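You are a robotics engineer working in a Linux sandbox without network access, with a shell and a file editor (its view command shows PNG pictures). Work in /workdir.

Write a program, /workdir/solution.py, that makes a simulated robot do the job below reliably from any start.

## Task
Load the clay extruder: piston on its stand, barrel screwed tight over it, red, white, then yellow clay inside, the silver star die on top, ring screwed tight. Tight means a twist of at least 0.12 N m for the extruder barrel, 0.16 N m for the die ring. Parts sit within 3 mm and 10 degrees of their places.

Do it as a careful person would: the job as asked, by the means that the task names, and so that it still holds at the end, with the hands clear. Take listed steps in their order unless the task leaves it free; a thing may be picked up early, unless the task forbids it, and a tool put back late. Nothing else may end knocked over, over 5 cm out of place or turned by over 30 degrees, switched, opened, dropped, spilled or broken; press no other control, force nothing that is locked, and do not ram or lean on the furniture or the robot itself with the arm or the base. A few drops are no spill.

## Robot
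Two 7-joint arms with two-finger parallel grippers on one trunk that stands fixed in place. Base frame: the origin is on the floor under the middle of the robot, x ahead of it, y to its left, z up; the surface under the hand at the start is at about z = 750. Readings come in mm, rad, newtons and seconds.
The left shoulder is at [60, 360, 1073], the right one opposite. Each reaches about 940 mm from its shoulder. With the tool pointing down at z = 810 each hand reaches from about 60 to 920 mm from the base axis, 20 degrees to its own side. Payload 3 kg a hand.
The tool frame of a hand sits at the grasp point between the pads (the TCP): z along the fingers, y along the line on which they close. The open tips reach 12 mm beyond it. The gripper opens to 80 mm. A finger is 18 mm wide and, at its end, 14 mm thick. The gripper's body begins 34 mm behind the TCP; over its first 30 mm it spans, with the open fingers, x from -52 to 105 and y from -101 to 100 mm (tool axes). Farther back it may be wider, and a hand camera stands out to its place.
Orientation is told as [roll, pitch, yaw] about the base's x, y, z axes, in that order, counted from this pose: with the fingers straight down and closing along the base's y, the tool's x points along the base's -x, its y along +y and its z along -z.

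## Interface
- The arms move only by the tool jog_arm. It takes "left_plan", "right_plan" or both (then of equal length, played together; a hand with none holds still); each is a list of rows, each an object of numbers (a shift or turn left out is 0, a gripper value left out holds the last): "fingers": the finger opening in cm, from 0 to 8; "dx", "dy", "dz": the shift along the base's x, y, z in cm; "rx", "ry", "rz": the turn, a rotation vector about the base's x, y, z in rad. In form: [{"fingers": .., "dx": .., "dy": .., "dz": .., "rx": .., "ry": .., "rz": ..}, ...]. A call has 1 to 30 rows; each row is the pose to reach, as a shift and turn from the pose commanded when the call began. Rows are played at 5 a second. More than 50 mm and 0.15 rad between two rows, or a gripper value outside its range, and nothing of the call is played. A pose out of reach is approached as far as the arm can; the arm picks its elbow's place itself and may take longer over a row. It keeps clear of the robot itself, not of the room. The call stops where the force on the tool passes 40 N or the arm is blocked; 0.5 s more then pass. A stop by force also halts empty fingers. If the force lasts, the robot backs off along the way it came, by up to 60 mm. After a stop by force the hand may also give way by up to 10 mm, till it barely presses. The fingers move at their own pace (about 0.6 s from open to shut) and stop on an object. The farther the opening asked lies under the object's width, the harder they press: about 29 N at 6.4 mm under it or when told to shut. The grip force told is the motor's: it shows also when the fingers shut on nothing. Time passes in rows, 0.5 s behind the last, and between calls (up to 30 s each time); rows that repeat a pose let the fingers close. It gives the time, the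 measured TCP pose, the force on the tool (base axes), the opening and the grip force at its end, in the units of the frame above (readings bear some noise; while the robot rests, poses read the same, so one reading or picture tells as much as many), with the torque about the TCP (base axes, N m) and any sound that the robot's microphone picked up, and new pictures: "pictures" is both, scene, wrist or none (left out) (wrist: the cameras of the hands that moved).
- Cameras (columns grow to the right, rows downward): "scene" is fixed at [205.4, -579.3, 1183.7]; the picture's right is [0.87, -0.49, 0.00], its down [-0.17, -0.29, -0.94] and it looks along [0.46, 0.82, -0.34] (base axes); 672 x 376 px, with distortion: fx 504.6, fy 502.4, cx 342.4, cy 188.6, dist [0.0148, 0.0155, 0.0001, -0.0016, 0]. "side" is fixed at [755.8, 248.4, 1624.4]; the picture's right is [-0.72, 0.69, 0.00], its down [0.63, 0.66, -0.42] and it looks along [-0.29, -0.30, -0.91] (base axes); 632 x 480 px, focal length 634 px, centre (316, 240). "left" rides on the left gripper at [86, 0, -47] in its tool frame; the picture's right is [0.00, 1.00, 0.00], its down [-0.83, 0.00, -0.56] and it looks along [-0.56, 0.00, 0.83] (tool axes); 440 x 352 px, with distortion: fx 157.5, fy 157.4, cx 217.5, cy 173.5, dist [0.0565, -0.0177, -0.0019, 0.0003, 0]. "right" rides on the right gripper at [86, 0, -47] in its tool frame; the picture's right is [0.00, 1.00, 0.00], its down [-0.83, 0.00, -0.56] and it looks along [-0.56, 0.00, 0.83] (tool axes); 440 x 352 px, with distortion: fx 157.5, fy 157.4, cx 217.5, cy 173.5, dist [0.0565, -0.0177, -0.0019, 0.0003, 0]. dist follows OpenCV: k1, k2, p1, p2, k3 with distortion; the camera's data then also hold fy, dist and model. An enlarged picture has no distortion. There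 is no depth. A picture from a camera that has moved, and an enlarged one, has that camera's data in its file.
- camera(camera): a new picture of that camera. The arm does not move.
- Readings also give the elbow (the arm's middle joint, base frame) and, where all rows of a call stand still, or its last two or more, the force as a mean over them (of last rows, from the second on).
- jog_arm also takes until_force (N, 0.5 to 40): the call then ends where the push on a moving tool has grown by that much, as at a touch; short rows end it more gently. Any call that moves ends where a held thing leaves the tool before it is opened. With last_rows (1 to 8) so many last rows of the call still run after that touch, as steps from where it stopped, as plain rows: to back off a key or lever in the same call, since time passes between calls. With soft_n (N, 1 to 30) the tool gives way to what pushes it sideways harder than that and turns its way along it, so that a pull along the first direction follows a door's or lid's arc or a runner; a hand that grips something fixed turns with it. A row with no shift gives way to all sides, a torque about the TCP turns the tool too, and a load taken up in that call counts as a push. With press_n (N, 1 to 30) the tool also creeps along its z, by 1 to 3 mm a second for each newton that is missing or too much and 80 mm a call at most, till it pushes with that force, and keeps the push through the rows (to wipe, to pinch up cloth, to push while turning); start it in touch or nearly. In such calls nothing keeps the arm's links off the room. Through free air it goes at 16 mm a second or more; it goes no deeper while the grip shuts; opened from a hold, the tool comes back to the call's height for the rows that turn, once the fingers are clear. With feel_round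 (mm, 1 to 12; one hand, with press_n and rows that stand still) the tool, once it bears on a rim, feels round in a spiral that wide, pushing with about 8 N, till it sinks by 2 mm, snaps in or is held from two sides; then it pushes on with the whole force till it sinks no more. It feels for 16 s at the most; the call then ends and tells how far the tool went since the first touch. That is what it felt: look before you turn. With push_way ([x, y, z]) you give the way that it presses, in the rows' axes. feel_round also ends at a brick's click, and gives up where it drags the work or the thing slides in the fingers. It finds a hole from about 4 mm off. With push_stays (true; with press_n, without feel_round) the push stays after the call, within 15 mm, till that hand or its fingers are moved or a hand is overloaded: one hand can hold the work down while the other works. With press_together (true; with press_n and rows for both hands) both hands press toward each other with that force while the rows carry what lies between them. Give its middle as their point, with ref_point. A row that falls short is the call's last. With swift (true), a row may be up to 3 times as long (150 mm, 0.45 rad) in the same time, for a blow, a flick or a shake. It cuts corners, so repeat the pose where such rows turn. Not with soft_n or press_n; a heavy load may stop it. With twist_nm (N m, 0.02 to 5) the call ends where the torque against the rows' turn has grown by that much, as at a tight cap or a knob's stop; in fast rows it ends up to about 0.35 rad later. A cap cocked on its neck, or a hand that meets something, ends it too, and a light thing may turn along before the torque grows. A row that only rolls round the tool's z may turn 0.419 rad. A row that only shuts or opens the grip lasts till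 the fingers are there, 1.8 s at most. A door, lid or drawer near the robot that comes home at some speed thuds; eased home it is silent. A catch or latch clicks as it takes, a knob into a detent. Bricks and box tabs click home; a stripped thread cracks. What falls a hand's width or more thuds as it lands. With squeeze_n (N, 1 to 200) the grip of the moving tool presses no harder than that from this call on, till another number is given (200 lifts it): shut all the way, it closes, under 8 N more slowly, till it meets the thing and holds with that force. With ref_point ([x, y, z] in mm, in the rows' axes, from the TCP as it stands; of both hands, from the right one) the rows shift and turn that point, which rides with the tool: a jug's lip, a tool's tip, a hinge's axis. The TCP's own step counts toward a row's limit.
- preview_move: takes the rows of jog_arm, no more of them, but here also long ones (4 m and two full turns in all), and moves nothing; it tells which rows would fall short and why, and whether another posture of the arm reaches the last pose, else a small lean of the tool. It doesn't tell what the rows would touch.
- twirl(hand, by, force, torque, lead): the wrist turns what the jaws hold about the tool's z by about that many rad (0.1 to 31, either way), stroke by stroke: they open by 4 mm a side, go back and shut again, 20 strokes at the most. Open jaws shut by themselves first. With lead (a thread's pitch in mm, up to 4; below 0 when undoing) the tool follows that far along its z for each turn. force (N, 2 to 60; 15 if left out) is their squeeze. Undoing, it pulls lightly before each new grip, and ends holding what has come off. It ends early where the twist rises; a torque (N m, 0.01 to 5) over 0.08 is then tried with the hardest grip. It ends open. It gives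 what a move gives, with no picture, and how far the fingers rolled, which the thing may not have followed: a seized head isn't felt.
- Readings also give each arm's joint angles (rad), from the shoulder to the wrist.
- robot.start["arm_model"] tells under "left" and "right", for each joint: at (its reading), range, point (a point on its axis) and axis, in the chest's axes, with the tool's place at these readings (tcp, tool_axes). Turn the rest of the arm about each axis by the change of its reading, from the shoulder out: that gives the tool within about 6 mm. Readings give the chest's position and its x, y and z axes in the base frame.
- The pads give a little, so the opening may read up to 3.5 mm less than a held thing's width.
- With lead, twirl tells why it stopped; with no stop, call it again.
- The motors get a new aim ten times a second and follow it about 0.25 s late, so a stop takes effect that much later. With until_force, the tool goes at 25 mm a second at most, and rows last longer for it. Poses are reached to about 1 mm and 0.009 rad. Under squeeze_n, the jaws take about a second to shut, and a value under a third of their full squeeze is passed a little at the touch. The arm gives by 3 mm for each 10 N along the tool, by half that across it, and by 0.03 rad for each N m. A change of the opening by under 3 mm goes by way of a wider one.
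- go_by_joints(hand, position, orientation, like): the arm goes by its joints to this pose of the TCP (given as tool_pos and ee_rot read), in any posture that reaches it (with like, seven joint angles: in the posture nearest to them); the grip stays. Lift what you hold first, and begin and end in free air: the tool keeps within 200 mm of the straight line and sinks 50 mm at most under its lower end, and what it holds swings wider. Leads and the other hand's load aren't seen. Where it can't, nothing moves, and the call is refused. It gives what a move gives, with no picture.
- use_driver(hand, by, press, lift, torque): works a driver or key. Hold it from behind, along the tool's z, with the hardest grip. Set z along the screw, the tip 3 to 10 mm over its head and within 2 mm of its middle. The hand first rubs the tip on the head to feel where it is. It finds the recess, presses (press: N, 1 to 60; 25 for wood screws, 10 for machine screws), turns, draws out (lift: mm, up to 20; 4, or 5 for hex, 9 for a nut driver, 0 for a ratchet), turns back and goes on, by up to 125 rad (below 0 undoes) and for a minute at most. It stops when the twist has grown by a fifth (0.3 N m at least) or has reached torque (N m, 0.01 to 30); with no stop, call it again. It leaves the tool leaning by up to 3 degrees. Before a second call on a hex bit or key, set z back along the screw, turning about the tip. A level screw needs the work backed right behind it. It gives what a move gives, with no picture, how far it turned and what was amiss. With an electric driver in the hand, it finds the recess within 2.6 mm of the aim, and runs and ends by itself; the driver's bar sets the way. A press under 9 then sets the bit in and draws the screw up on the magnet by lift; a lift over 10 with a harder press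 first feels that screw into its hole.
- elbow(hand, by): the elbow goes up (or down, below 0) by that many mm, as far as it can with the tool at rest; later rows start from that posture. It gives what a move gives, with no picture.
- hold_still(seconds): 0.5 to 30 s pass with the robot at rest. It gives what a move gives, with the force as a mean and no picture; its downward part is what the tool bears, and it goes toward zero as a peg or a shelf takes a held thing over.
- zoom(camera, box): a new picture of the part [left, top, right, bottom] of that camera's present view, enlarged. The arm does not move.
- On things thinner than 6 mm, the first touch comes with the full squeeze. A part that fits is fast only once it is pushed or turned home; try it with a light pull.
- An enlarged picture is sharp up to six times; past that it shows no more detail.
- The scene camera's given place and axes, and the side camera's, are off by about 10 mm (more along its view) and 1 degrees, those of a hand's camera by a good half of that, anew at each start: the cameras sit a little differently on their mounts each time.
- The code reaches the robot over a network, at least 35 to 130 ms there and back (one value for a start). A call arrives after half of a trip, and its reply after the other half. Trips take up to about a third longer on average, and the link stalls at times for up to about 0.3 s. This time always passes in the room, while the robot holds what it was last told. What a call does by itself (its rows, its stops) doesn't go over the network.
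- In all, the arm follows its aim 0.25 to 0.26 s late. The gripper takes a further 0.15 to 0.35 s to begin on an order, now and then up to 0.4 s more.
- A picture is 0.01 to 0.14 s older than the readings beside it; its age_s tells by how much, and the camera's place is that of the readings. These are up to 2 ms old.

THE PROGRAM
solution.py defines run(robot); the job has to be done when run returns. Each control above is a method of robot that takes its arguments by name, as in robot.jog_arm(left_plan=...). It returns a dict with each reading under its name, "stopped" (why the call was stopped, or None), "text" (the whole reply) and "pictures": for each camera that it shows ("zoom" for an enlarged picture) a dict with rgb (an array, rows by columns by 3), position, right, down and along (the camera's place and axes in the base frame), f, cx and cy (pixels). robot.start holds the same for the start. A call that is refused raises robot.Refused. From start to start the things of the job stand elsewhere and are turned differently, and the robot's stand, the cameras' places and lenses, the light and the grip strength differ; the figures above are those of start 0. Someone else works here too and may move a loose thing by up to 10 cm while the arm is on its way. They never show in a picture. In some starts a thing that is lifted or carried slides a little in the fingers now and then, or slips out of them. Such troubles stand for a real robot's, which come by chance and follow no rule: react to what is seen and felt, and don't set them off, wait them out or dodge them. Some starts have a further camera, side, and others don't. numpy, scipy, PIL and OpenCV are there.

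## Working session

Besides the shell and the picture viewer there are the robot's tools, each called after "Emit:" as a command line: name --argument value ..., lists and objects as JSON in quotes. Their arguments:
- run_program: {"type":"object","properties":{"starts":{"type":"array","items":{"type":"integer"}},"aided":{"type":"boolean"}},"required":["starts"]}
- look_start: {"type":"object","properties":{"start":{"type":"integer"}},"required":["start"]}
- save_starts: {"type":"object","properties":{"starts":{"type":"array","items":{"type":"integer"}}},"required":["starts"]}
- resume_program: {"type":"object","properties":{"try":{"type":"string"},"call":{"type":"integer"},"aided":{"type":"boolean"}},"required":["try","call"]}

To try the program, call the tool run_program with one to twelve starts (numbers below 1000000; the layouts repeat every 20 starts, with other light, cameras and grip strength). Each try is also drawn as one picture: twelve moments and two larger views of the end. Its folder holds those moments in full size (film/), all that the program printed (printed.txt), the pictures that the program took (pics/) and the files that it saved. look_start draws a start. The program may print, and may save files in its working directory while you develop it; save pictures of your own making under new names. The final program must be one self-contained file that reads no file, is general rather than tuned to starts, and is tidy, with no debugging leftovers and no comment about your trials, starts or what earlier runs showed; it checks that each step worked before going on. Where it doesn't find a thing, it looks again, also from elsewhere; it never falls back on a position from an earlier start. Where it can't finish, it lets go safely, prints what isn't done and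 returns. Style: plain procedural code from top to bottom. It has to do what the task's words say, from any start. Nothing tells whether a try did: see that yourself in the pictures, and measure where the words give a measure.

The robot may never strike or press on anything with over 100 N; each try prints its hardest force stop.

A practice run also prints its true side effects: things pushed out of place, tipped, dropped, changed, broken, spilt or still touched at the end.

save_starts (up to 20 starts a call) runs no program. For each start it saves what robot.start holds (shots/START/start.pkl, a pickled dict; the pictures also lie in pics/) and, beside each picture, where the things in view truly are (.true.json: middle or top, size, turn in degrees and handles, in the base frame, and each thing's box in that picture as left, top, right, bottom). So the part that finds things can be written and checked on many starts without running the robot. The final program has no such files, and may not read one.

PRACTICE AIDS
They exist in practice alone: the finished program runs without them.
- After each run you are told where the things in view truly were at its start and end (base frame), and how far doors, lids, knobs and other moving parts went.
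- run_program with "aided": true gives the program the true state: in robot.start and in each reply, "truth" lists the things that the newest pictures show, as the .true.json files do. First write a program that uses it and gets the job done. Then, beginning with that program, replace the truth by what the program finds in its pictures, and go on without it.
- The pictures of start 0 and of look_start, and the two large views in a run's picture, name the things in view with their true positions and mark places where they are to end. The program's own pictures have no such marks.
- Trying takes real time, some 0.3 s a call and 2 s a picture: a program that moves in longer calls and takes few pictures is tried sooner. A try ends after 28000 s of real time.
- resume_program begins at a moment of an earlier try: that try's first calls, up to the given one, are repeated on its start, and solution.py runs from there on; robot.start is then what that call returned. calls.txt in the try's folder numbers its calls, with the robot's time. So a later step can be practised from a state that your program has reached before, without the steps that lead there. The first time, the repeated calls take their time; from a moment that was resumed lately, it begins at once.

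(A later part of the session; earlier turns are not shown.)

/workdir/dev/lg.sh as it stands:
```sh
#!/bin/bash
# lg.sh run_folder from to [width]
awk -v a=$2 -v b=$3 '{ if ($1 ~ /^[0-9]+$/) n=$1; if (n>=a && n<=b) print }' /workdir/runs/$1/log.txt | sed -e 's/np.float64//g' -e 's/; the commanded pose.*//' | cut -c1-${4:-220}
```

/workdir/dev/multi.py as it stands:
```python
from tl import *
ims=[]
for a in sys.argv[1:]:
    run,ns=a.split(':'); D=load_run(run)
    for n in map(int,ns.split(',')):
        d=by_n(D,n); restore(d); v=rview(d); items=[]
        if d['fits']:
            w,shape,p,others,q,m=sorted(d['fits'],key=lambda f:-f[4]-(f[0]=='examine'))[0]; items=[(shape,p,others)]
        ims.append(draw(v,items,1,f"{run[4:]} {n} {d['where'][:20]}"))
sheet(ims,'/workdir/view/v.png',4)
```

Emit:
run_program --starts '[21,23,26,29,33,39]' --aided true

```text
start 21: the program ran to its end; ended at 890 s after 448 calls; force stops 0; side effects: none; picture: runs/024_start21/film.png
truly, at the start (base frame, mm): piston middle [605.0, -49.0, 766.0], turned -86.0 degrees; clay slug middle [658.0, -124.0, 767.0], turned -112.0 degrees; clay slug middle [592.0, -124.0, 767.0], turned -20.0 degrees; clay slug middle [606.0, 15.0, 767.0], turned -6.0 degrees; star die middle [678.0, -174.0, 770.0], turned -72.0 degrees; extruder barrel middle [666.0, 84.0, 798.0], turned 104.0 degrees; die ring middle [744.0, 96.0, 766.0], turned -4.0 degrees; notebook middle [615.0, 335.0, 756.0], turned 7.0 degrees; unbaked clay toadstool middle [850.0, 350.0, 782.0], turned -70.0 degrees; baking tile middle [850.0, 350.0, 753.0], turned -87.0 degrees; microfibre cloth middle [865.0, 168.0, 761.0], its own corners [[789.0, 251.0, 753.0], [785.0, 241.0, 759.0], [773.0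, 236.0, 762.0], [795.0, 252.0, 770.0]], 27% lying open; square die middle [635.0, -198.0, 770.0], turned -90.0 degrees; extruder stand middle [705.0, -30.0, 809.0], turned -90.0 degrees; clay work board middle [670.0, -30.0, 754.0], turned -90.0 degrees
truly, at the end (base frame, mm): piston middle [605.0, -49.0, 766.0], turned -86.0 degrees; clay slug middle [658.0, -124.0, 767.0], turned -112.0 degrees; clay slug middle [592.0, -124.0, 767.0], turned -20.0 degrees; clay slug middle [606.0, 15.0, 767.0], turned -6.0 degrees; star die middle [678.0, -174.0, 770.0], turned -72.0 degrees; extruder barrel middle [666.0, 84.0, 798.0], turned 104.0 degrees; die ring middle [744.0, 96.0, 766.0], turned -4.0 degrees; notebook middle [615.0, 335.0, 756.0], turned 7.0 degrees; square die middle [635.0, -198.0, 770.0], turned -90.0 degrees; scale power key middle [781.0, -374.0, 772.0], slid to -0.0 (shut 0.0, open 2.0); scale tare key middle [778.0, -468.0, 772.0], slid to -0.0 (shut 0.0, open 2.0); unbaked clay toadstool middle [850.0, 350.0, 782.0], turned -70.0 degrees; digital scale middle [848.0, -423.0, 762.0], turned -92.0 degrees; baking tile middle [850.0, 350.0, 753.0], turned -87.0 degrees
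truly, parts that move: scale power key slides from 0 (shut) to 2 (open) mm: -0 at the start, -0 to -0 on the way, -0 at the end; top pedestal drawer slides from 0 (shut) to 455 (open) mm: 0 at the start, 0 to 0 on the way, 0 at the end; scale tare key slides from 0 (shut) to 2 (open) mm: -0 at the start, -0 to -0 on the way, -0 at the end
[35 49.9] tip failed barrel there is no room for the hand at the bar
  return _methods._mean(a, axis=axis, dtype=dtype,
  ret = ret.dtype.type(ret / rcount)
[136 257.5] barrel [0, '49:there is no room for hand at ', 0, '64:there is no room for hand at ', 0, '80:there is no room for hand at ', '89:arm fell short', 0, '105:there is no room for hand at ', 0, '120:there is no room for hand at ', 0, '136:there is no room for hand at ']
[136 257.5] tip failed piston there is no room for the hand at the pis
[233 466.1] piston ['142:arm fell short', 0, '157:there is no room for hand at ', 0, '172:there is no room for hand at ', 0, '187:there is no room for hand at ', 0, '203:there is no room for hand at ', 0, '218:there is no room for hand at ', 0, '233:there is no room for hand at ']
[233 466.1] tip failed red clay there is no room for the hand at the red
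[341 662.2] red clay [0, '249:there is no room for hand at ', 0, '264:there is no room for hand at ', 0, '279:there is no room for hand at ', 0, '295:there is no room for hand at ', 0, '310:there is no room for hand at ', 0, '325:there is no room for hand at ', 0, '341:there is no room for hand at ']
[341 662.2] tip failed ring there is no room for the hand at the rin
[447 877.8] ring [0, '355:there is no room for hand at ', 0, '370:there is no room for hand at ', 0, '385:there is no room for hand at ', 0, '401:there is no room for hand at ', 0, '416:there is no room for hand at ', 0, '431:there is no room for hand at ', 0, '447:there is no room for hand at ']

start 23: the program ran to its end; ended at 914 s after 461 calls; force stops 0; side effects: none; picture: runs/024_start23/film.png
truly, at the start (base frame, mm): piston middle [606.0, 47.0, 766.0], turned 68.0 degrees; clay slug middle [694.0, -71.0, 767.0], turned -12.0 degrees; clay slug middle [617.0, -11.0, 767.0], turned -164.0 degrees; clay slug middle [622.0, -70.0, 767.0], turned 131.0 degrees; star die middle [727.0, -128.0, 770.0], turned -158.0 degrees; extruder barrel middle [734.0, 170.0, 798.0], turned 36.0 degrees; die ring middle [668.0, 118.0, 766.0], turned 73.0 degrees; square die middle [635.0, -148.0, 770.0], turned -90.0 degrees; notebook middle [615.0, 385.0, 756.0], turned 7.0 degrees; extruder stand middle [705.0, 20.0, 809.0], turned -90.0 degrees; clay work board middle [670.0, 20.0, 754.0], turned -90.0 degrees; scale power key middle [781.0, -324.0, 772.0], slid to -0.0 (shut 0.0, open 2.0); scale tare key middle [778.0, -418.0, 772.0], slid to -0.0 (shut 0.0, open 2.0); unbaked clay toadstool middle [850.0, 400.0, 782.0], turned -70.0 degrees
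truly, at the end (base frame, mm): piston middle [606.0, 47.0, 766.0], turned 68.0 degrees; clay slug middle [694.0, -71.0, 767.0], turned -12.0 degrees; clay slug middle [617.0, -11.0, 767.0], turned -164.0 degrees; clay slug middle [622.0, -70.0, 767.0], turned 131.0 degrees; star die middle [727.0, -128.0, 770.0], turned -158.0 degrees; extruder barrel middle [734.0, 170.0, 798.0], turned 36.0 degrees; die ring middle [668.0, 118.0, 766.0], turned 73.0 degrees; notebook middle [615.0, 385.0, 756.0], turned 7.0 degrees; scale tare key middle [778.0, -418.0, 772.0], slid to -0.0 (shut 0.0, open 2.0); scale power key middle [781.0, -324.0, 772.0], slid to -0.0 (shut 0.0, open 2.0); square die middle [635.0, -148.0, 770.0], turned -90.0 degrees; unbaked clay toadstool middle [850.0, 400.0, 782.0], turned -70.0 degrees; digital scale middle [848.0, -373.0, 762.0], turned -92.0 degrees; baking tile middle [850.0, 400.0, 753.0], turned -87.0 degrees; catalyst bottle cap middle [900.0, -545.0, 854.0], turned -105.0 degrees
truly, parts that move: scale power key slides from 0 (shut) to 2 (open) mm: -0 at the start, -0 to -0 on the way, -0 at the end; scale tare key slides from 0 (shut) to 2 (open) mm: -0 at the start, -0 to -0 on the way, -0 at the end; top pedestal drawer slides from 0 (shut) to 455 (open) mm: 0 at the start, 0 to 0 on the way, 0 at the end
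[32 47.5] tip failed barrel there is no room for the hand at the bar
  return _methods._mean(a, axis=axis, dtype=dtype,
  ret = ret.dtype.type(ret / rcount)
[139 272.0] barrel [0, '47:there is no room for hand at ', 0, '63:there is no room for hand at ', 0, '78:there is no room for hand at ', 0, '93:there is no room for hand at ', 0, '109:there is no room for hand at ', 0, '124:there is no room for hand at ', 0, '139:there is no room for hand at ']
[139 272.0] tip failed ring there is no room for the hand at the rin
[248 511.4] ring [0, '155:there is no room for hand at ', 0, '170:there is no room for hand at ', 0, '185:there is no room for hand at ', 0, '201:there is no room for hand at ', 0, '217:there is no room for hand at ', 0, '232:there is no room for hand at ', 0, '248:there is no room for hand at ']
[248 511.4] tip failed red clay there is no room for the hand at the red
[353 695.4] red clay [0, '262:there is no room for hand at ', 0, '277:there is no room for hand at ', 0, '292:there is no room for hand at ', 0, '307:there is no room for hand at ', 0, '323:there is no room for hand at ', 0, '338:there is no room for hand at ', 0, '353:there is no room for hand at ']
[353 695.4] tip failed piston there is no room for the hand at the pis
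[460 903.2] piston [0, '368:there is no room for hand at ', 0, '383:there is no room for hand at ', 0, '398:there is no room for hand at ', 0, '414:there is no room for hand at ', 0, '429:there is no room for hand at ', 0, '444:there is no room for hand at ', 0, '460:there is no room for hand at ']

start 26: the program ran to its end; ended at 944 s after 462 calls; force stops 0; side effects: none; picture: runs/024_start26/film.png
truly, at the start (base frame, mm): piston middle [683.0, -246.0, 766.0], turned -39.0 degrees; clay slug middle [606.0, -141.0, 767.0], turned -127.0 degrees; clay slug middle [682.0, -195.0, 767.0], turned 69.0 degrees; clay slug middle [600.0, 42.0, 767.0], turned 8.0 degrees; star die middle [618.0, -28.0, 770.0], turned 69.0 degrees; extruder barrel middle [675.0, 31.0, 798.0], turned 40.0 degrees; die ring middle [635.0, 93.0, 766.0], turned 143.0 degrees; square die middle [635.0, -248.0, 770.0], turned -90.0 degrees; notebook middle [615.0, 285.0, 756.0], turned 7.0 degrees; clay work board middle [670.0, -80.0, 754.0], turned -90.0 degrees; extruder stand middle [705.0, -80.0, 809.0], turned -90.0 degrees; scale power key middle [781.0, -424.0, 772.0], slid to -0.0 (shut 0.0, open 2.0)
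truly, at the end (base frame, mm): piston middle [683.0, -246.0, 766.0], turned -39.0 degrees; clay slug middle [606.0, -141.0, 767.0], turned -127.0 degrees; clay slug middle [682.0, -195.0, 767.0], turned 69.0 degrees; clay slug middle [600.0, 42.0, 767.0], turned 8.0 degrees; star die middle [618.0, -28.0, 770.0], turned 69.0 degrees; extruder barrel middle [675.0, 31.0, 798.0], turned 40.0 degrees; die ring middle [635.0, 93.0, 766.0], turned 143.0 degrees; notebook middle [615.0, 285.0, 756.0], turned 7.0 degrees; square die middle [635.0, -248.0, 770.0], turned -90.0 degrees; scale power key middle [781.0, -424.0, 772.0], slid to -0.0 (shut 0.0, open 2.0); scale tare key middle [778.0, -518.0, 772.0], slid to -0.0 (shut 0.0, open 2.0); unbaked clay toadstool middle [850.0, 300.0, 782.0], turned -70.0 degrees; digital scale middle [848.0, -473.0, 762.0], turned -92.0 degrees; baking tile middle [850.0, 300.0, 753.0], turned -87.0 degrees; extruder stand middle [705.0, -80.0, 809.0], turned -90.0 degrees; clay work board middle [670.0, -80.0, 754.0], turned -90.0 degrees
truly, parts that move: scale power key slides from 0 (shut) to 2 (open) mm: -0 at the start, -0 to -0 on the way, -0 at the end; top pedestal drawer slides from 0 (shut) to 455 (open) mm: 0 at the start, 0 to 0 on the way, 0 at the end; scale tare key slides from 0 (shut) to 2 (open) mm: -0 at the start, -0 to -0 on the way, -0 at the end
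[34 52.9] tip failed piston there is no room for the hand at the pis
[141 270.4] piston [176, '49:there is no room for hand at ', 175, '64:there is no room for hand at ', 176, '79:there is no room for hand at ', 176, '95:there is no room for hand at ', 176, '110:there is no room for hand at ', 176, '125:there is no room for hand at ', 0, '141:there is no room for hand at ']
[141 270.4] tip failed yellow clay there is no room for the hand at the yel
[246 470.5] yellow clay [0, '155:there is no room for hand at ', 0, '170:there is no room for hand at ', 0, '185:there is no room for hand at ', 0, '200:there is no room for hand at ', 0, '216:there is no room for hand at ', 0, '231:there is no room for hand at ', 0, '246:there is no room for hand at ']
[246 470.5] tip failed barrel there is no room for the hand at the bar
  return _methods._mean(a, axis=axis, dtype=dtype,
  ret = ret.dtype.type(ret / rcount)
[354 704.1] barrel [0, '262:there is no room for hand at ', 0, '277:there is no room for hand at ', 0, '292:there is no room for hand at ', 0, '308:there is no room for hand at ', 0, '323:there is no room for hand at ', 0, '338:there is no room for hand at ', 0, '354:there is no room for hand at ']
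[354 704.1] tip failed ring there is no room for the hand at the rin
[461 932.1] ring [0, '369:there is no room for hand at ', 0, '384:there is no room for hand at ', 0, '400:there is no room for hand at ', 0, '415:there is no room for hand at ', 0, '430:there is no room for hand at ', 0, '446:there is no room for hand at ', 0, '461:there is no room for hand at ']

start 29: the program ran to its end; ended at 895 s after 459 calls; force stops 0; side effects: none; picture: runs/024_start29/film.png
truly, at the start (base frame, mm): piston middle [685.0, -162.0, 766.0], turned -71.0 degrees; clay slug middle [729.0, 141.0, 767.0], turned -3.0 degrees; clay slug middle [683.0, -110.0, 767.0], turned -87.0 degrees; clay slug middle [598.0, -10.0, 767.0], turned 124.0 degrees; star die middle [630.0, -95.0, 770.0], turned 35.0 degrees; extruder barrel middle [602.0, 53.0, 798.0], turned 20.0 degrees; die ring middle [618.0, 200.0, 766.0], turned -115.0 degrees; square die middle [635.0, -148.0, 770.0], turned -90.0 degrees; scale power key middle [781.0, -324.0, 772.0], slid to -0.0 (shut 0.0, open 2.0); extruder stand middle [705.0, 20.0, 809.0], turned -90.0 degrees; clay work board middle [670.0, 20.0, 754.0], turned -90.0 degrees; scale tare key middle [778.0, -418.0, 772.0], slid to -0.0 (shut 0.0, open 2.0); notebook middle [615.0, 385.0, 756.0], turned 7.0 degrees; digital scale middle [848.0, -373.0, 762.0], turned -92.0 degrees
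truly, at the end (base frame, mm): piston middle [685.0, -162.0, 766.0], turned -71.0 degrees; clay slug middle [729.0, 141.0, 767.0], turned -3.0 degrees; clay slug middle [683.0, -110.0, 767.0], turned -87.0 degrees; clay slug middle [598.0, -10.0, 767.0], turned 124.0 degrees; star die middle [630.0, -95.0, 770.0], turned 35.0 degrees; extruder barrel middle [602.0, 53.0, 798.0], turned 20.0 degrees; die ring middle [618.0, 200.0, 766.0], turned -115.0 degrees; notebook middle [615.0, 385.0, 756.0], turned 7.0 degrees; scale tare key middle [778.0, -418.0, 772.0], slid to -0.0 (shut 0.0, open 2.0); scale power key middle [781.0, -324.0, 772.0], slid to -0.0 (shut 0.0, open 2.0); square die middle [635.0, -148.0, 770.0], turned -90.0 degrees; unbaked clay toadstool middle [850.0, 400.0, 782.0], turned -70.0 degrees; digital scale middle [848.0, -373.0, 762.0], turned -92.0 degrees; baking tile middle [850.0, 400.0, 753.0], turned -87.0 degrees; catalyst bottle cap middle [900.0, -545.0, 854.0], turned -105.0 degrees
truly, parts that move: scale power key slides from 0 (shut) to 2 (open) mm: -0 at the start, -0 to -0 on the way, -0 at the end; scale tare key slides from 0 (shut) to 2 (open) mm: -0 at the start, -0 to -0 on the way, -0 at the end; top pedestal drawer slides from 0 (shut) to 455 (open) mm: 0 at the start, 0 to 0 on the way, 0 at the end
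[32 47.0] tip failed barrel there is no room for the hand at the bar
  return _methods._mean(a, axis=axis, dtype=dtype,
  ret = ret.dtype.type(ret / rcount)
[139 275.9] barrel [0, '47:there is no room for hand at ', 0, '63:there is no room for hand at ', 0, '78:there is no room for hand at ', 0, '93:there is no room for hand at ', 0, '109:there is no room for hand at ', 0, '124:there is no room for hand at ', 0, '139:there is no room for hand at ']
[139 275.9] tip failed piston there is no room for the hand at the pis
[246 495.1] piston [0, '154:there is no room for hand at ', 0, '169:there is no room for hand at ', 0, '185:there is no room for hand at ', 0, '200:there is no room for hand at ', 0, '215:there is no room for hand at ', 0, '231:there is no room for hand at ', 0, '246:there is no room for hand at ']
[246 495.1] tip failed ring there is no room for the hand at the rin
[351 705.6] ring [0, '260:there is no room for hand at ', 0, '275:there is no room for hand at ', 0, '290:there is no room for hand at ', 0, '305:there is no room for hand at ', 0, '320:there is no room for hand at ', 0, '336:there is no room for hand at ', 0, '351:there is no room for hand at ']
[351 705.6] tip failed red clay there is no room for the hand at the red
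[458 888.1] red clay [0, '366:there is no room for hand at ', 0, '382:there is no room for hand at ', 0, '397:there is no room for hand at ', 0, '412:there is no room for hand at ', 0, '428:there is no room for hand at ', 0, '443:there is no room for hand at ', 0, '458:there is no room for hand at ']

start 33: the program ran to its end; ended at 944 s after 463 calls; force stops 0; side effects: none; picture: runs/024_start33/film.png
truly, at the start (base frame, mm): piston middle [716.0, 44.0, 766.0], turned -139.0 degrees; clay slug middle [746.0, -196.0, 767.0], turned 115.0 degrees; clay slug middle [670.0, -198.0, 767.0], turned 134.0 degrees; clay slug middle [614.0, 67.0, 767.0], turned 20.0 degrees; star die middle [620.0, -184.0, 770.0], turned 60.0 degrees; extruder barrel middle [597.0, -117.0, 798.0], turned -57.0 degrees; die ring middle [611.0, -17.0, 766.0], turned 104.0 degrees; square die middle [635.0, -248.0, 770.0], turned -90.0 degrees; extruder stand middle [705.0, -80.0, 809.0], turned -90.0 degrees; scale power key middle [781.0, -424.0, 772.0], slid to -0.0 (shut 0.0, open 2.0); clay work board middle [670.0, -80.0, 754.0], turned -90.0 degrees; notebook middle [615.0, 285.0, 756.0], turned 7.0 degrees; scale tare key middle [778.0, -517.0, 772.0], slid to -0.0 (shut 0.0, open 2.0); digital scale middle [849.0, -473.0, 762.0], turned -92.0 degrees; unbaked clay toadstool middle [850.0, 300.0, 782.0], turned -70.0 degrees; microfibre cloth middle [865.0, 118.0, 761.0], its own corners [[789.0, 201.0, 753.0], [785.0, 191.0, 759.0], [773.0, 186.0, 762.0], [795.0, 202.0, 770.0]], 27% lying open
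truly, at the end (base frame, mm): piston middle [716.0, 44.0, 766.0], turned -139.0 degrees; clay slug middle [746.0, -196.0, 767.0], turned 115.0 degrees; clay slug middle [670.0, -198.0, 767.0], turned 134.0 degrees; clay slug middle [614.0, 67.0, 767.0], turned 20.0 degrees; star die middle [620.0, -184.0, 770.0], turned 60.0 degrees; extruder barrel middle [597.0, -117.0, 798.0], turned -57.0 degrees; die ring middle [611.0, -17.0, 766.0], turned 104.0 degrees; notebook middle [615.0, 285.0, 756.0], turned 7.0 degrees; square die middle [635.0, -248.0, 770.0], turned -90.0 degrees; scale power key middle [781.0, -424.0, 772.0], slid to -0.0 (shut 0.0, open 2.0); scale tare key middle [778.0, -517.0, 772.0], slid to -0.0 (shut 0.0, open 2.0); unbaked clay toadstool middle [850.0, 300.0, 782.0], turned -70.0 degrees; digital scale middle [849.0, -473.0, 762.0], turned -92.0 degrees; baking tile middle [850.0, 300.0, 753.0], turned -87.0 degrees; extruder stand middle [705.0, -80.0, 809.0], turned -90.0 degrees
truly, parts that move: scale power key slides from 0 (shut) to 2 (open) mm: -0 at the start, -0 to -0 on the way, -0 at the end; scale tare key slides from 0 (shut) to 2 (open) mm: -0 at the start, -0 to -0 on the way, -0 at the end; top pedestal drawer slides from 0 (shut) to 455 (open) mm: 0 at the start, 0 to 0 on the way, 0 at the end
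[35 49.9] tip failed barrel there is no room for the hand at the bar
  return _methods._mean(a, axis=axis, dtype=dtype,
  ret = ret.dtype.type(ret / rcount)
[142 286.0] barrel [0, '50:there is no room for hand at ', 0, '66:there is no room for hand at ', 0, '81:there is no room for hand at ', 0, '96:there is no room for hand at ', 0, '111:there is no room for hand at ', 0, '127:there is no room for hand at ', 0, '142:there is no room for hand at ']
[142 286.0] tip failed ring there is no room for the hand at the rin
[249 533.8] ring [0, '157:there is no room for hand at ', 0, '172:there is no room for hand at ', 0, '188:there is no room for hand at ', 0, '203:there is no room for hand at ', 0, '218:there is no room for hand at ', 0, '234:there is no room for hand at ', 0, '249:there is no room for hand at ']
[249 533.8] tip failed piston there is no room for the hand at the pis
[355 747.7] piston [0, '263:there is no room for hand at ', 0, '278:there is no room for hand at ', 0, '294:there is no room for hand at ', 0, '309:there is no room for hand at ', 0, '324:there is no room for hand at ', 0, '340:there is no room for hand at ', 0, '355:there is no room for hand at ']
[355 747.7] tip failed red clay there is no room for the hand at the red
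[462 936.8] red clay [0, '370:there is no room for hand at ', 0, '385:there is no room for hand at ', 0, '401:there is no room for hand at ', 0, '416:there is no room for hand at ', 0, '431:there is no room for hand at ', 0, '447:there is no room for hand at ', 0, '462:there is no room for hand at ']

start 39: the program ran to its end; ended at 913 s after 455 calls; force stops 0; side effects: none; picture: runs/024_start39/film.png
truly, at the start (base frame, mm): piston middle [721.0, 249.0, 766.0], turned -121.0 degrees; clay slug middle [736.0, -114.0, 767.0], turned -25.0 degrees; clay slug middle [609.0, 1.0, 767.0], turned 21.0 degrees; clay slug middle [683.0, 157.0, 767.0], turned -67.0 degrees; star die middle [622.0, 103.0, 770.0], turned 170.0 degrees; extruder barrel middle [738.0, 178.0, 798.0], turned -113.0 degrees; die ring middle [618.0, 203.0, 766.0], turned -146.0 degrees; square die middle [635.0, -98.0, 770.0], turned -90.0 degrees; notebook middle [615.0, 435.0, 756.0], turned 7.0 degrees; scale power key middle [781.0, -274.0, 772.0], slid to -0.0 (shut 0.0, open 2.0); extruder stand middle [705.0, 70.0, 809.0], turned -90.0 degrees; clay work board middle [670.0, 70.0, 754.0], turned -90.0 degrees; scale tare key middle [778.0, -367.0, 772.0], slid to -0.0 (shut 0.0, open 2.0); digital scale middle [849.0, -323.0, 762.0], turned -92.0 degrees; microfibre cloth middle [865.0, 268.0, 761.0], its own corners [[789.0, 351.0, 753.0], [785.0, 341.0, 759.0], [773.0, 336.0, 762.0], [795.0, 352.0, 770.0]], 27% lying open; unbaked clay toadstool middle [850.0, 450.0, 782.0], turned -70.0 degrees
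truly, at the end (base frame, mm): piston middle [721.0, 249.0, 766.0], turned -121.0 degrees; clay slug middle [736.0, -114.0, 767.0], turned -25.0 degrees; clay slug middle [609.0, 1.0, 767.0], turned 21.0 degrees; clay slug middle [683.0, 157.0, 767.0], turned -67.0 degrees; star die middle [622.0, 103.0, 770.0], turned 170.0 degrees; extruder barrel middle [738.0, 178.0, 798.0], turned -113.0 degrees; die ring middle [618.0, 203.0, 766.0], turned -146.0 degrees; notebook middle [615.0, 435.0, 756.0], turned 7.0 degrees; scale tare key middle [778.0, -367.0, 772.0], slid to -0.0 (shut 0.0, open 2.0); scale power key middle [781.0, -274.0, 772.0], slid to -0.0 (shut 0.0, open 2.0); square die middle [635.0, -98.0, 770.0], turned -90.0 degrees; unbaked clay toadstool middle [850.0, 450.0, 782.0], turned -70.0 degrees; catalyst bottle cap middle [900.0, -495.0, 854.0], turned -105.0 degrees; digital scale middle [849.0, -323.0, 762.0], turned -92.0 degrees; baking tile middle [850.0, 450.0, 753.0], turned -87.0 degrees; silicone can cap middle [910.0, -586.0, 920.0], turned -82.0 degrees
truly, parts that move: scale power key slides from 0 (shut) to 2 (open) mm: -0 at the start, -0 to -0 on the way, -0 at the end; scale tare key slides from 0 (shut) to 2 (open) mm: -0 at the start, -0 to -0 on the way, -0 at the end; top pedestal drawer slides from 0 (shut) to 455 (open) mm: 0 at the start, 0 to 0 on the way, 0 at the end
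[32 49.0] tip failed yellow clay there is no room for the hand at the yel
[139 237.7] yellow clay [0, '47:there is no room for hand at ', 0, '63:there is no room for hand at ', 0, '78:there is no room for hand at ', 0, '93:there is no room for hand at ', 0, '109:there is no room for hand at ', 0, '124:there is no room for hand at ', 0, '139:there is no room for hand at ']
[139 237.7] tip failed barrel there is no room for the hand at the bar
  return _methods._mean(a, axis=axis, dtype=dtype,
  ret = ret.dtype.type(ret / rcount)
[240 457.8] barrel [0, '155:there is no room for hand at ', 0, '170:there is no room for hand at ', 0, '185:there is no room for hand at ', 0, '201:there is no room for hand at ', 0, '216:there is no room for hand at ', '225:arm fell short', 0, '240:there is no room for hand at ']
[240 457.8] tip failed ring there is no room for the hand at the rin
[347 688.7] ring [0, '256:there is no room for hand at ', 0, '271:there is no room for hand at ', 0, '286:there is no room for hand at ', 0, '301:there is no room for hand at ', 0, '317:there is no room for hand at ', 0, '332:there is no room for hand at ', 0, '347:there is no room for hand at ']
[347 688.7] tip failed piston there is no room for the hand at the pis
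[454 903.1] piston [0, '362:there is no room for hand at ', 178, '378:there is no room for hand at ', 0, '393:there is no room for hand at ', 0, '408:there is no room for hand at ', 0, '424:there is no room for hand at ', 0, '439:there is no room for hand at ', 0, '454:there is no room for hand at ']
```

```bash
cd /workdir; grep -h -B2 "arm fell\|out of reach" runs/024_start{21,39}/log.txt | grep -E "^[0-9]+ " | sed -e 's/ M \[[^]]*\]//' -e 's/ F \[[^]]*\]//' | cut -c1-210 | head -8; dev/lg.sh 024_start21 86 89 300 | sed -e 's/ M \[[^]]*\]//' -e 's/ F \[[^]]*\]//' | cut -c1-200; grep -m2 "examine" runs/024_start26/log.txt; python3 dev/multi.py 024_start26:45,47,49 023_start21:206
```

```text
86 161.5 travel<survey<search R 9   pos [647.5, -153.6, 994.8] rot [0.004, 0.0, -0.002] w 79.6 0.0 j [0.6, 0.3, -0.3, 1.9, 0.1, 1.0, 0.3] 
     identify {'piston': ([605.4, -50.1, 758.2], 1.0), 'barrel': ([666.5, 83.3, 758.2], 1.0), 'red clay': ([657.4, -123.6, 758.2], 1.0), 'white clay': ([591.4, -123.5, 758.2], 1.0), 'yellow clay': ([6
89 166.0 travel<park<make_room R 8   pos [536.6, -395.5, 1048.6] rot [0.002, 0.002, 0.002] w 79.6 0.0 j [0.5, -0.2, -0.6, 2.3, -0.1, 1.0, 0.0] 
     examine [45, 47, 49] at [ 682.55 -245.64  774.01] axis [ 0.07 -0.03 -1.  ] q 0.67
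     examine [60, 62, 64] at [ 682.56 -245.59  772.61] axis [ 0.07 -0.04 -1.  ] q 0.64
```

View /workdir/view/v.png

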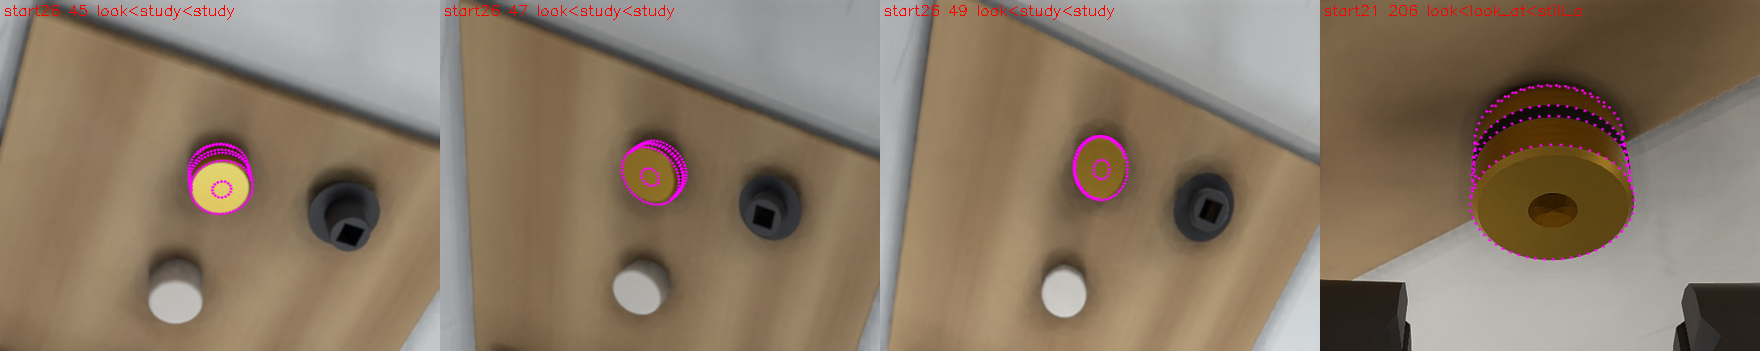

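```bash
cd /workdir/dev; ls; wc -l src/*.py src_v2/*.py; cat build.sh; cat src/a_head.py src/b_move.py
```

```text
base.py
build.sh
corr0.pkl
corr_avg.pkl
corr_camrot.pkl
corr_tcp.pkl
debug.py
ed.py
ex.sh
fit0.py
lg.sh
multi.py
resume.py
sheet.py
src
src_v1
src_v2
stats.py
t1.py
t10.py
t11.py
t12.py
t13.py
t14.py
t2.py
t3.py
t4.py
t5.py
t6.py
t7.py
t8.py
t9.py
tl.py
x.py
    64 src/a_head.py
   159 src/b_move.py
   174 src/c_fit.py
   285 src/d_find.py
   506 src/e_work.py
    63 src_v2/a_head.py
   159 src_v2/b_move.py
   174 src_v2/c_fit.py
   249 src_v2/d_find.py
   488 src_v2/e_work.py
  2321 total
#!/bin/bash
cd /workdir/dev
if [ "$1" = clean ]; then cat src/*.py > ../solution.py; else cat src/*.py debug.py $1 > ../solution.py; fi
python3 -m py_compile ../solution.py && wc -l ../solution.py
"""Load the clay extruder: piston, barrel, red, white and yellow clay, star die, ring.

Lengths are in mm and angles in rad. Every part is a body of revolution, so its pose is
(foot, axes): the middle of its underside and a rotation whose third column is its axis.
"""
import cv2
import numpy as np
from scipy.optimize import linear_sum_assignment
from scipy.spatial.transform import Rotation as Rot

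SIDES = {'left': 1, 'right': -1}
UP = np.array([0.0, 0.0, 1.0])
UPRIGHT = np.eye(3)
ON_SIDE, ON_HEAD = np.pi / 2, np.pi
TOOL_DOWN = np.diag([-1.0, 1.0, -1.0])
CAMERA_AT = np.array([86.0, 0.0, -47.0])
CAMERA_AXES = np.array([[0, -0.8274, -0.5616], [1, 0, 0], [0, -0.5616, 0.8274]])
EASY_POSTURE = [0.0, -0.2, 0.0, 2.35, 0.0, 1.0, 0.0]
REACH = 820.0
TABLE_HEIGHT = 750.0
BOARD_THICKNESS = 9.0
COLLAR_HEIGHT = 85.0

# rims: (radius, height) of the circular edges; walls: (radius, from, to) of the cylinders;
# paint: (radius, height, colour) of circles on the surface; tilts: how it can lie once it has fallen;
# grip, waists: where along its axis it is taken when upright, and when fallen; girth: width at the grip;
# rest, seat: height of its foot over the stand's collar when it is let go, and when it is home;
# slack: how much higher than rest it may be let go; twist: the torque in N m that counts as tight.
STAND = dict(rims=[(16.5, 0), (16.5, -18.5), (11, 0), (11, 7)],
             walls=[(16.5, -18.5, 0), (11, 0, 7.2), (3, 8, 16)],
             paint=[(14, 0, 'teal'), (7, 8, 'grey')], height=16, grip=0)
SLUG = dict(rims=[(10.35, 15.2), (10.4, 1.1)], walls=[(10.42, 1.1, 15.2)], height=16, tilts=[ON_SIDE],
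            grip=19, waists=[8], girth=21, squeeze=15, rest=73.3, slack=2.5)
PARTS = {
    'piston': dict(rims=[(10.03, 14), (10.83, 13.2), (10.85, 8.8), (10.95, 6.5), (10.9, 1), (3.3, 0)],
                   walls=[(10.8, 1, 13.2)], height=14, tilts=[ON_SIDE, ON_HEAD],
                   paint=[(6, 14, 'yellow'), (10.85, 7.6, 'dark'), (8, 0, 'yellow')],
                   grip=14.5, waists=[7], girth=21.8, squeeze=200, rest=8, seat=8, slack=1.5),
    'barrel': dict(rims=[(11.33, 79), (13.1, 79), (15.05, 69), (15, 0), (11.3, 0)],
                   walls=[(15, 0, 69), (13.7, 69, 78.5)], height=79, tilts=[ON_SIDE, ON_HEAD],
                   paint=[(12.3, 79, 'teal'), (15, 60, 'teal'), (15, 20, 'teal')],
                   grip=58, waists=[58, 42, 26], girth=30, squeeze=200, rest=5, seat=0, slack=2.5, turning_grip=60, twist=0.12),
    'red clay': dict(SLUG, paint=[(6, 16, 'red'), (10.4, 9, 'red')], hue=(0.6, 0), seat=22),
    'white clay': dict(SLUG, paint=[(1, 16, 'white'), (6, 16, 'white'), (10.4, 9, 'grey')], hue=(0, 0), seat=38),
    'yellow clay': dict(SLUG, paint=[(6, 16, 'yellow'), (10.4, 9, 'yellow')], hue=(0.15, 0.7), seat=54),
    'star die': dict(rims=[(7.03, 22), (7.48, 8), (13.2, 8), (13.1, 5.9), (11, 0)],
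                     walls=[(7.48, 8, 21.6), (13.15, 5.9, 8), (11, 0, 5.9)], height=22, tilts=[1.22, 1.96, ON_HEAD],
                     paint=[(10.5, 8, 'grey'), (6.2, 22, 'grey'), (9.5, 0, 'grey')],
                     grip=22, waists=[7], girth=15, squeeze=200, rest=73, seat=73, slack=1.5),
    'ring': dict(rims=[(8.52, 14), (15.5, 14), (17.5, 11.3), (17.75, 0.3), (13.9, 0)],
                 walls=[(17.7, 0.3, 11.3), (15.5, 11.3, 14)], height=14, tilts=[ON_SIDE, ON_HEAD],
                 paint=[(10.5, 14, 'teal'), (14.5, 14, 'teal'), (17.7, 6, 'teal'), (16, 0, 'teal')],
                 grip=14.5, waists=[7], girth=35.4, squeeze=200, rest=76.3, seat=71, slack=1.5, turning_grip=11, twist=0.16),
}
THINGS = {**PARTS, 'square die': dict(PARTS['star die'], paint=[(10.5, 8, 'black'), (6.2, 22, 'black')])}

state = {}      # the robot and its newest readings
aims = {}       # per hand: the pose it was last told to take
mounts = {}     # per hand: place and axes of its camera in the tool frame
world = {}      # the stand, the loose things around it and the parts already fitted


class Setback(Exception):
    """A step didn't go as it should."""


# ---------------------------------------------------------------- moving

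def call(name, **arguments):
    try:
        reply = getattr(state['robot'], name)(**arguments)
    except state['robot'].Refused as refusal:
        raise Setback(f'{name} was refused: {refusal}')
    state['now'].update(reply)
    return reply


def attitude(pose):
    """A hand's turn: its yaw about the vertical, then its lean as a rotation vector."""
    return Rot.from_euler('z', pose['yaw']) * Rot.from_rotvec(pose['lean'])


def measured(hand):
    """The TCP and the tool's axes as they read."""
    turn = Rot.from_euler('xyz', state['now'][hand + '_ee_rot'])
    return np.array(state['now'][hand + '_tool_pos']), turn.as_matrix() @ TOOL_DOWN


def from_shoulder(hand, point):
    """Level distance and bearing of a point from the hand's shoulder."""
    x, y = point[:2] - np.array(state['arms'][hand]['point'][0][:2])
    return np.hypot(x, y), np.arctan2(y, x)


def wrist_sign(hand):
    return np.sign(state['wrist_sign'][hand])


def yaw_range(hand, point):
    """The yaws that the wrist can take over a point, with a margin."""
    low, high = np.sort(wrist_sign(hand) * np.array(state['arms'][hand]['range'][6]))
    return from_shoulder(hand, point)[1] + np.array([low + 0.35, high - 0.35])


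def strain(hand, pose):
    """How awkward a pose is for the arm: stretched far out, or with the hand in line with the forearm."""
    pointing = attitude(pose).apply(-UP)
    stretch, bearing = from_shoulder(hand, pose['pos'] - 250 * pointing)
    forearm = Rot.from_euler('yz', [-0.8, bearing]).apply(-UP)
    return max(stretch - 775, 0) / 10 + 3 * max(0.6 - np.arccos(forearm @ pointing), 0)


def aim_as_measured(hand):
    tcp = measured(hand)[0]
    roll, pitch, yaw = state['now'][hand + '_ee_rot']
    wound = from_shoulder(hand, tcp)[1] + wrist_sign(hand) * state['now'][hand + '_joint angles'][6]
    yaw += 2 * np.pi * round((wound - yaw) / (2 * np.pi))
    aims[hand] = dict(pos=tcp, yaw=yaw, lean=Rot.from_euler('xy', [roll, pitch]).as_rotvec())


def play(hand, poses, fingers, options):
    """Send one call's rows. Returns why it was cut short, or None."""
    start, rows = aims[hand], []
    for pose in poses:
        turn = (attitude(pose) * attitude(start).inv()).as_rotvec()
        values = [*(pose['pos'] - start['pos']) / 10, *turn]
        rows.append(dict(zip(('dx', 'dy', 'dz', 'rx', 'ry', 'rz'), map(float, values))))
    if fingers is not None:
        rows[0]['fingers'] = float(fingers) / 10
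    stopped = call('jog_arm', **{hand + '_plan': rows}, **options)['stopped']
    miss = measured(hand)[0] - poses[-1]['pos']
    travelled = np.linalg.norm(poses[-1]['pos'] - start['pos']) > 12
    if stopped or 'press_n' in options or travelled and np.linalg.norm(miss) > 3:
        aim_as_measured(hand)
        if not stopped:
            # A pressing hand is aimed below where it stands.
            aims[hand]['pos'] += 0.5 * options.get('press_n', 0) * measured(hand)[1][:, 2]
    else:
        # Each arrival is a little off by chance, so the readings correct the aim only in part.
        aims[hand] = dict(poses[-1], pos=poses[-1]['pos'] + 0.3 * travelled * miss)
    if not stopped and travelled and np.linalg.norm(miss) > 8:
        return 'the arm fell short'
    return stopped


def attempt(hand, *goals, fingers=None, step=45.0, roll=0.4, rest=1, **options):
    """Go through the goals, each a dict of pos, yaw or lean. Returns why it stopped, or None."""
    last, poses = aims[hand], []
    for number, goal in enumerate(goals, 1):
        only_rolls = set(goal) == {'yaw'} and np.linalg.norm(last['lean']) < 0.02
        goal = {**last, **goal}
        length = np.linalg.norm(goal['pos'] - last['pos'])
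        angle = abs(goal['yaw'] - last['yaw']) + np.linalg.norm(goal['lean'] - last['lean'])
        count = int(np.ceil(max(length / step, angle / (roll if only_rolls else 0.14), 1)))
        shares = np.arange(1.0, count + 1) / count
        if number == len(goals) and not options and (length > 8 * count or angle > 0.08 * count):
            shares = np.append(shares[:-1], 1 - np.array([0.35, 0.1, 0]) / count)
        poses += [{key: last[key] + (goal[key] - last[key]) * share for key in last} for share in shares]
        last = goal
    poses += [last] * rest
    for first in range(0, len(poses), 30):
        stopped = play(hand, poses[first:first + 30], fingers, options)
        if stopped:
            return stopped
    return None


def move(hand, *goals, **options):
    """Like attempt, for moves that nothing should stop."""
    stopped = attempt(hand, *goals, **options)
    if stopped:
        raise Setback(stopped)


def at_height(point, height):
    return np.array([point[0], point[1], height])


def safe_height():
    """A TCP height at which the fingers and what they hold pass over everything."""
    hang = max(PARTS[world['held']]['grip'], 25) if world['held'] else 12
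    return world['stand'][2] + assembly()['height'] + hang + 25


def travel(hand, pos, yaw, lean=np.zeros(3), fingers=None):
    """Go up, across and down to a pose; a steep lean is given up for the way across."""
    here = aims[hand]['pos']
    height = max(safe_height(), min(here[2], pos[2]))
    goals = [dict(pos=at_height(here, height))] if here[2] < height else []
    across = dict(pos=at_height(pos, max(height, pos[2])), yaw=yaw)
    if max(np.linalg.norm(lean), np.linalg.norm(aims[hand]['lean'])) > 0.3:
        goals += [dict(lean=np.zeros(3)), across, dict(lean=lean)]
    else:
        goals += [dict(across, lean=lean)]
    move(hand, *goals, dict(pos=pos), fingers=fingers)


def elbow_has_strayed(hand):
    return abs(state['now'][hand + '_joint angles'][2]) > 0.55


def park(hand):
    """Take the hand to its own side, with the elbow up."""
    spot = np.array([530.0, 390.0 * SIDES[hand], TABLE_HEIGHT + 300])
    if np.linalg.norm(aims[hand]['pos'] - spot) > 10:
        travel(hand, spot, 0.0)
    if elbow_has_strayed(hand):
        call('go_by_joints', hand=hand, position=spot.tolist(), orientation=[0.0, 0.0, 0.0], like=EASY_POSTURE)
        aim_as_measured(hand)


def make_room(hand):
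    """Take the other hand out of this one's way."""
    park('right' if hand == 'left' else 'left')


def nearer_hand(point):
    return min(SIDES, key=lambda hand: from_shoulder(hand, point)[0])


def working_yaw(hand):
    """The yaw at the stand that has the camera on the hand's own side."""
    return from_shoulder(hand, world['stand'])[1] - 1.75 * SIDES[hand]
```

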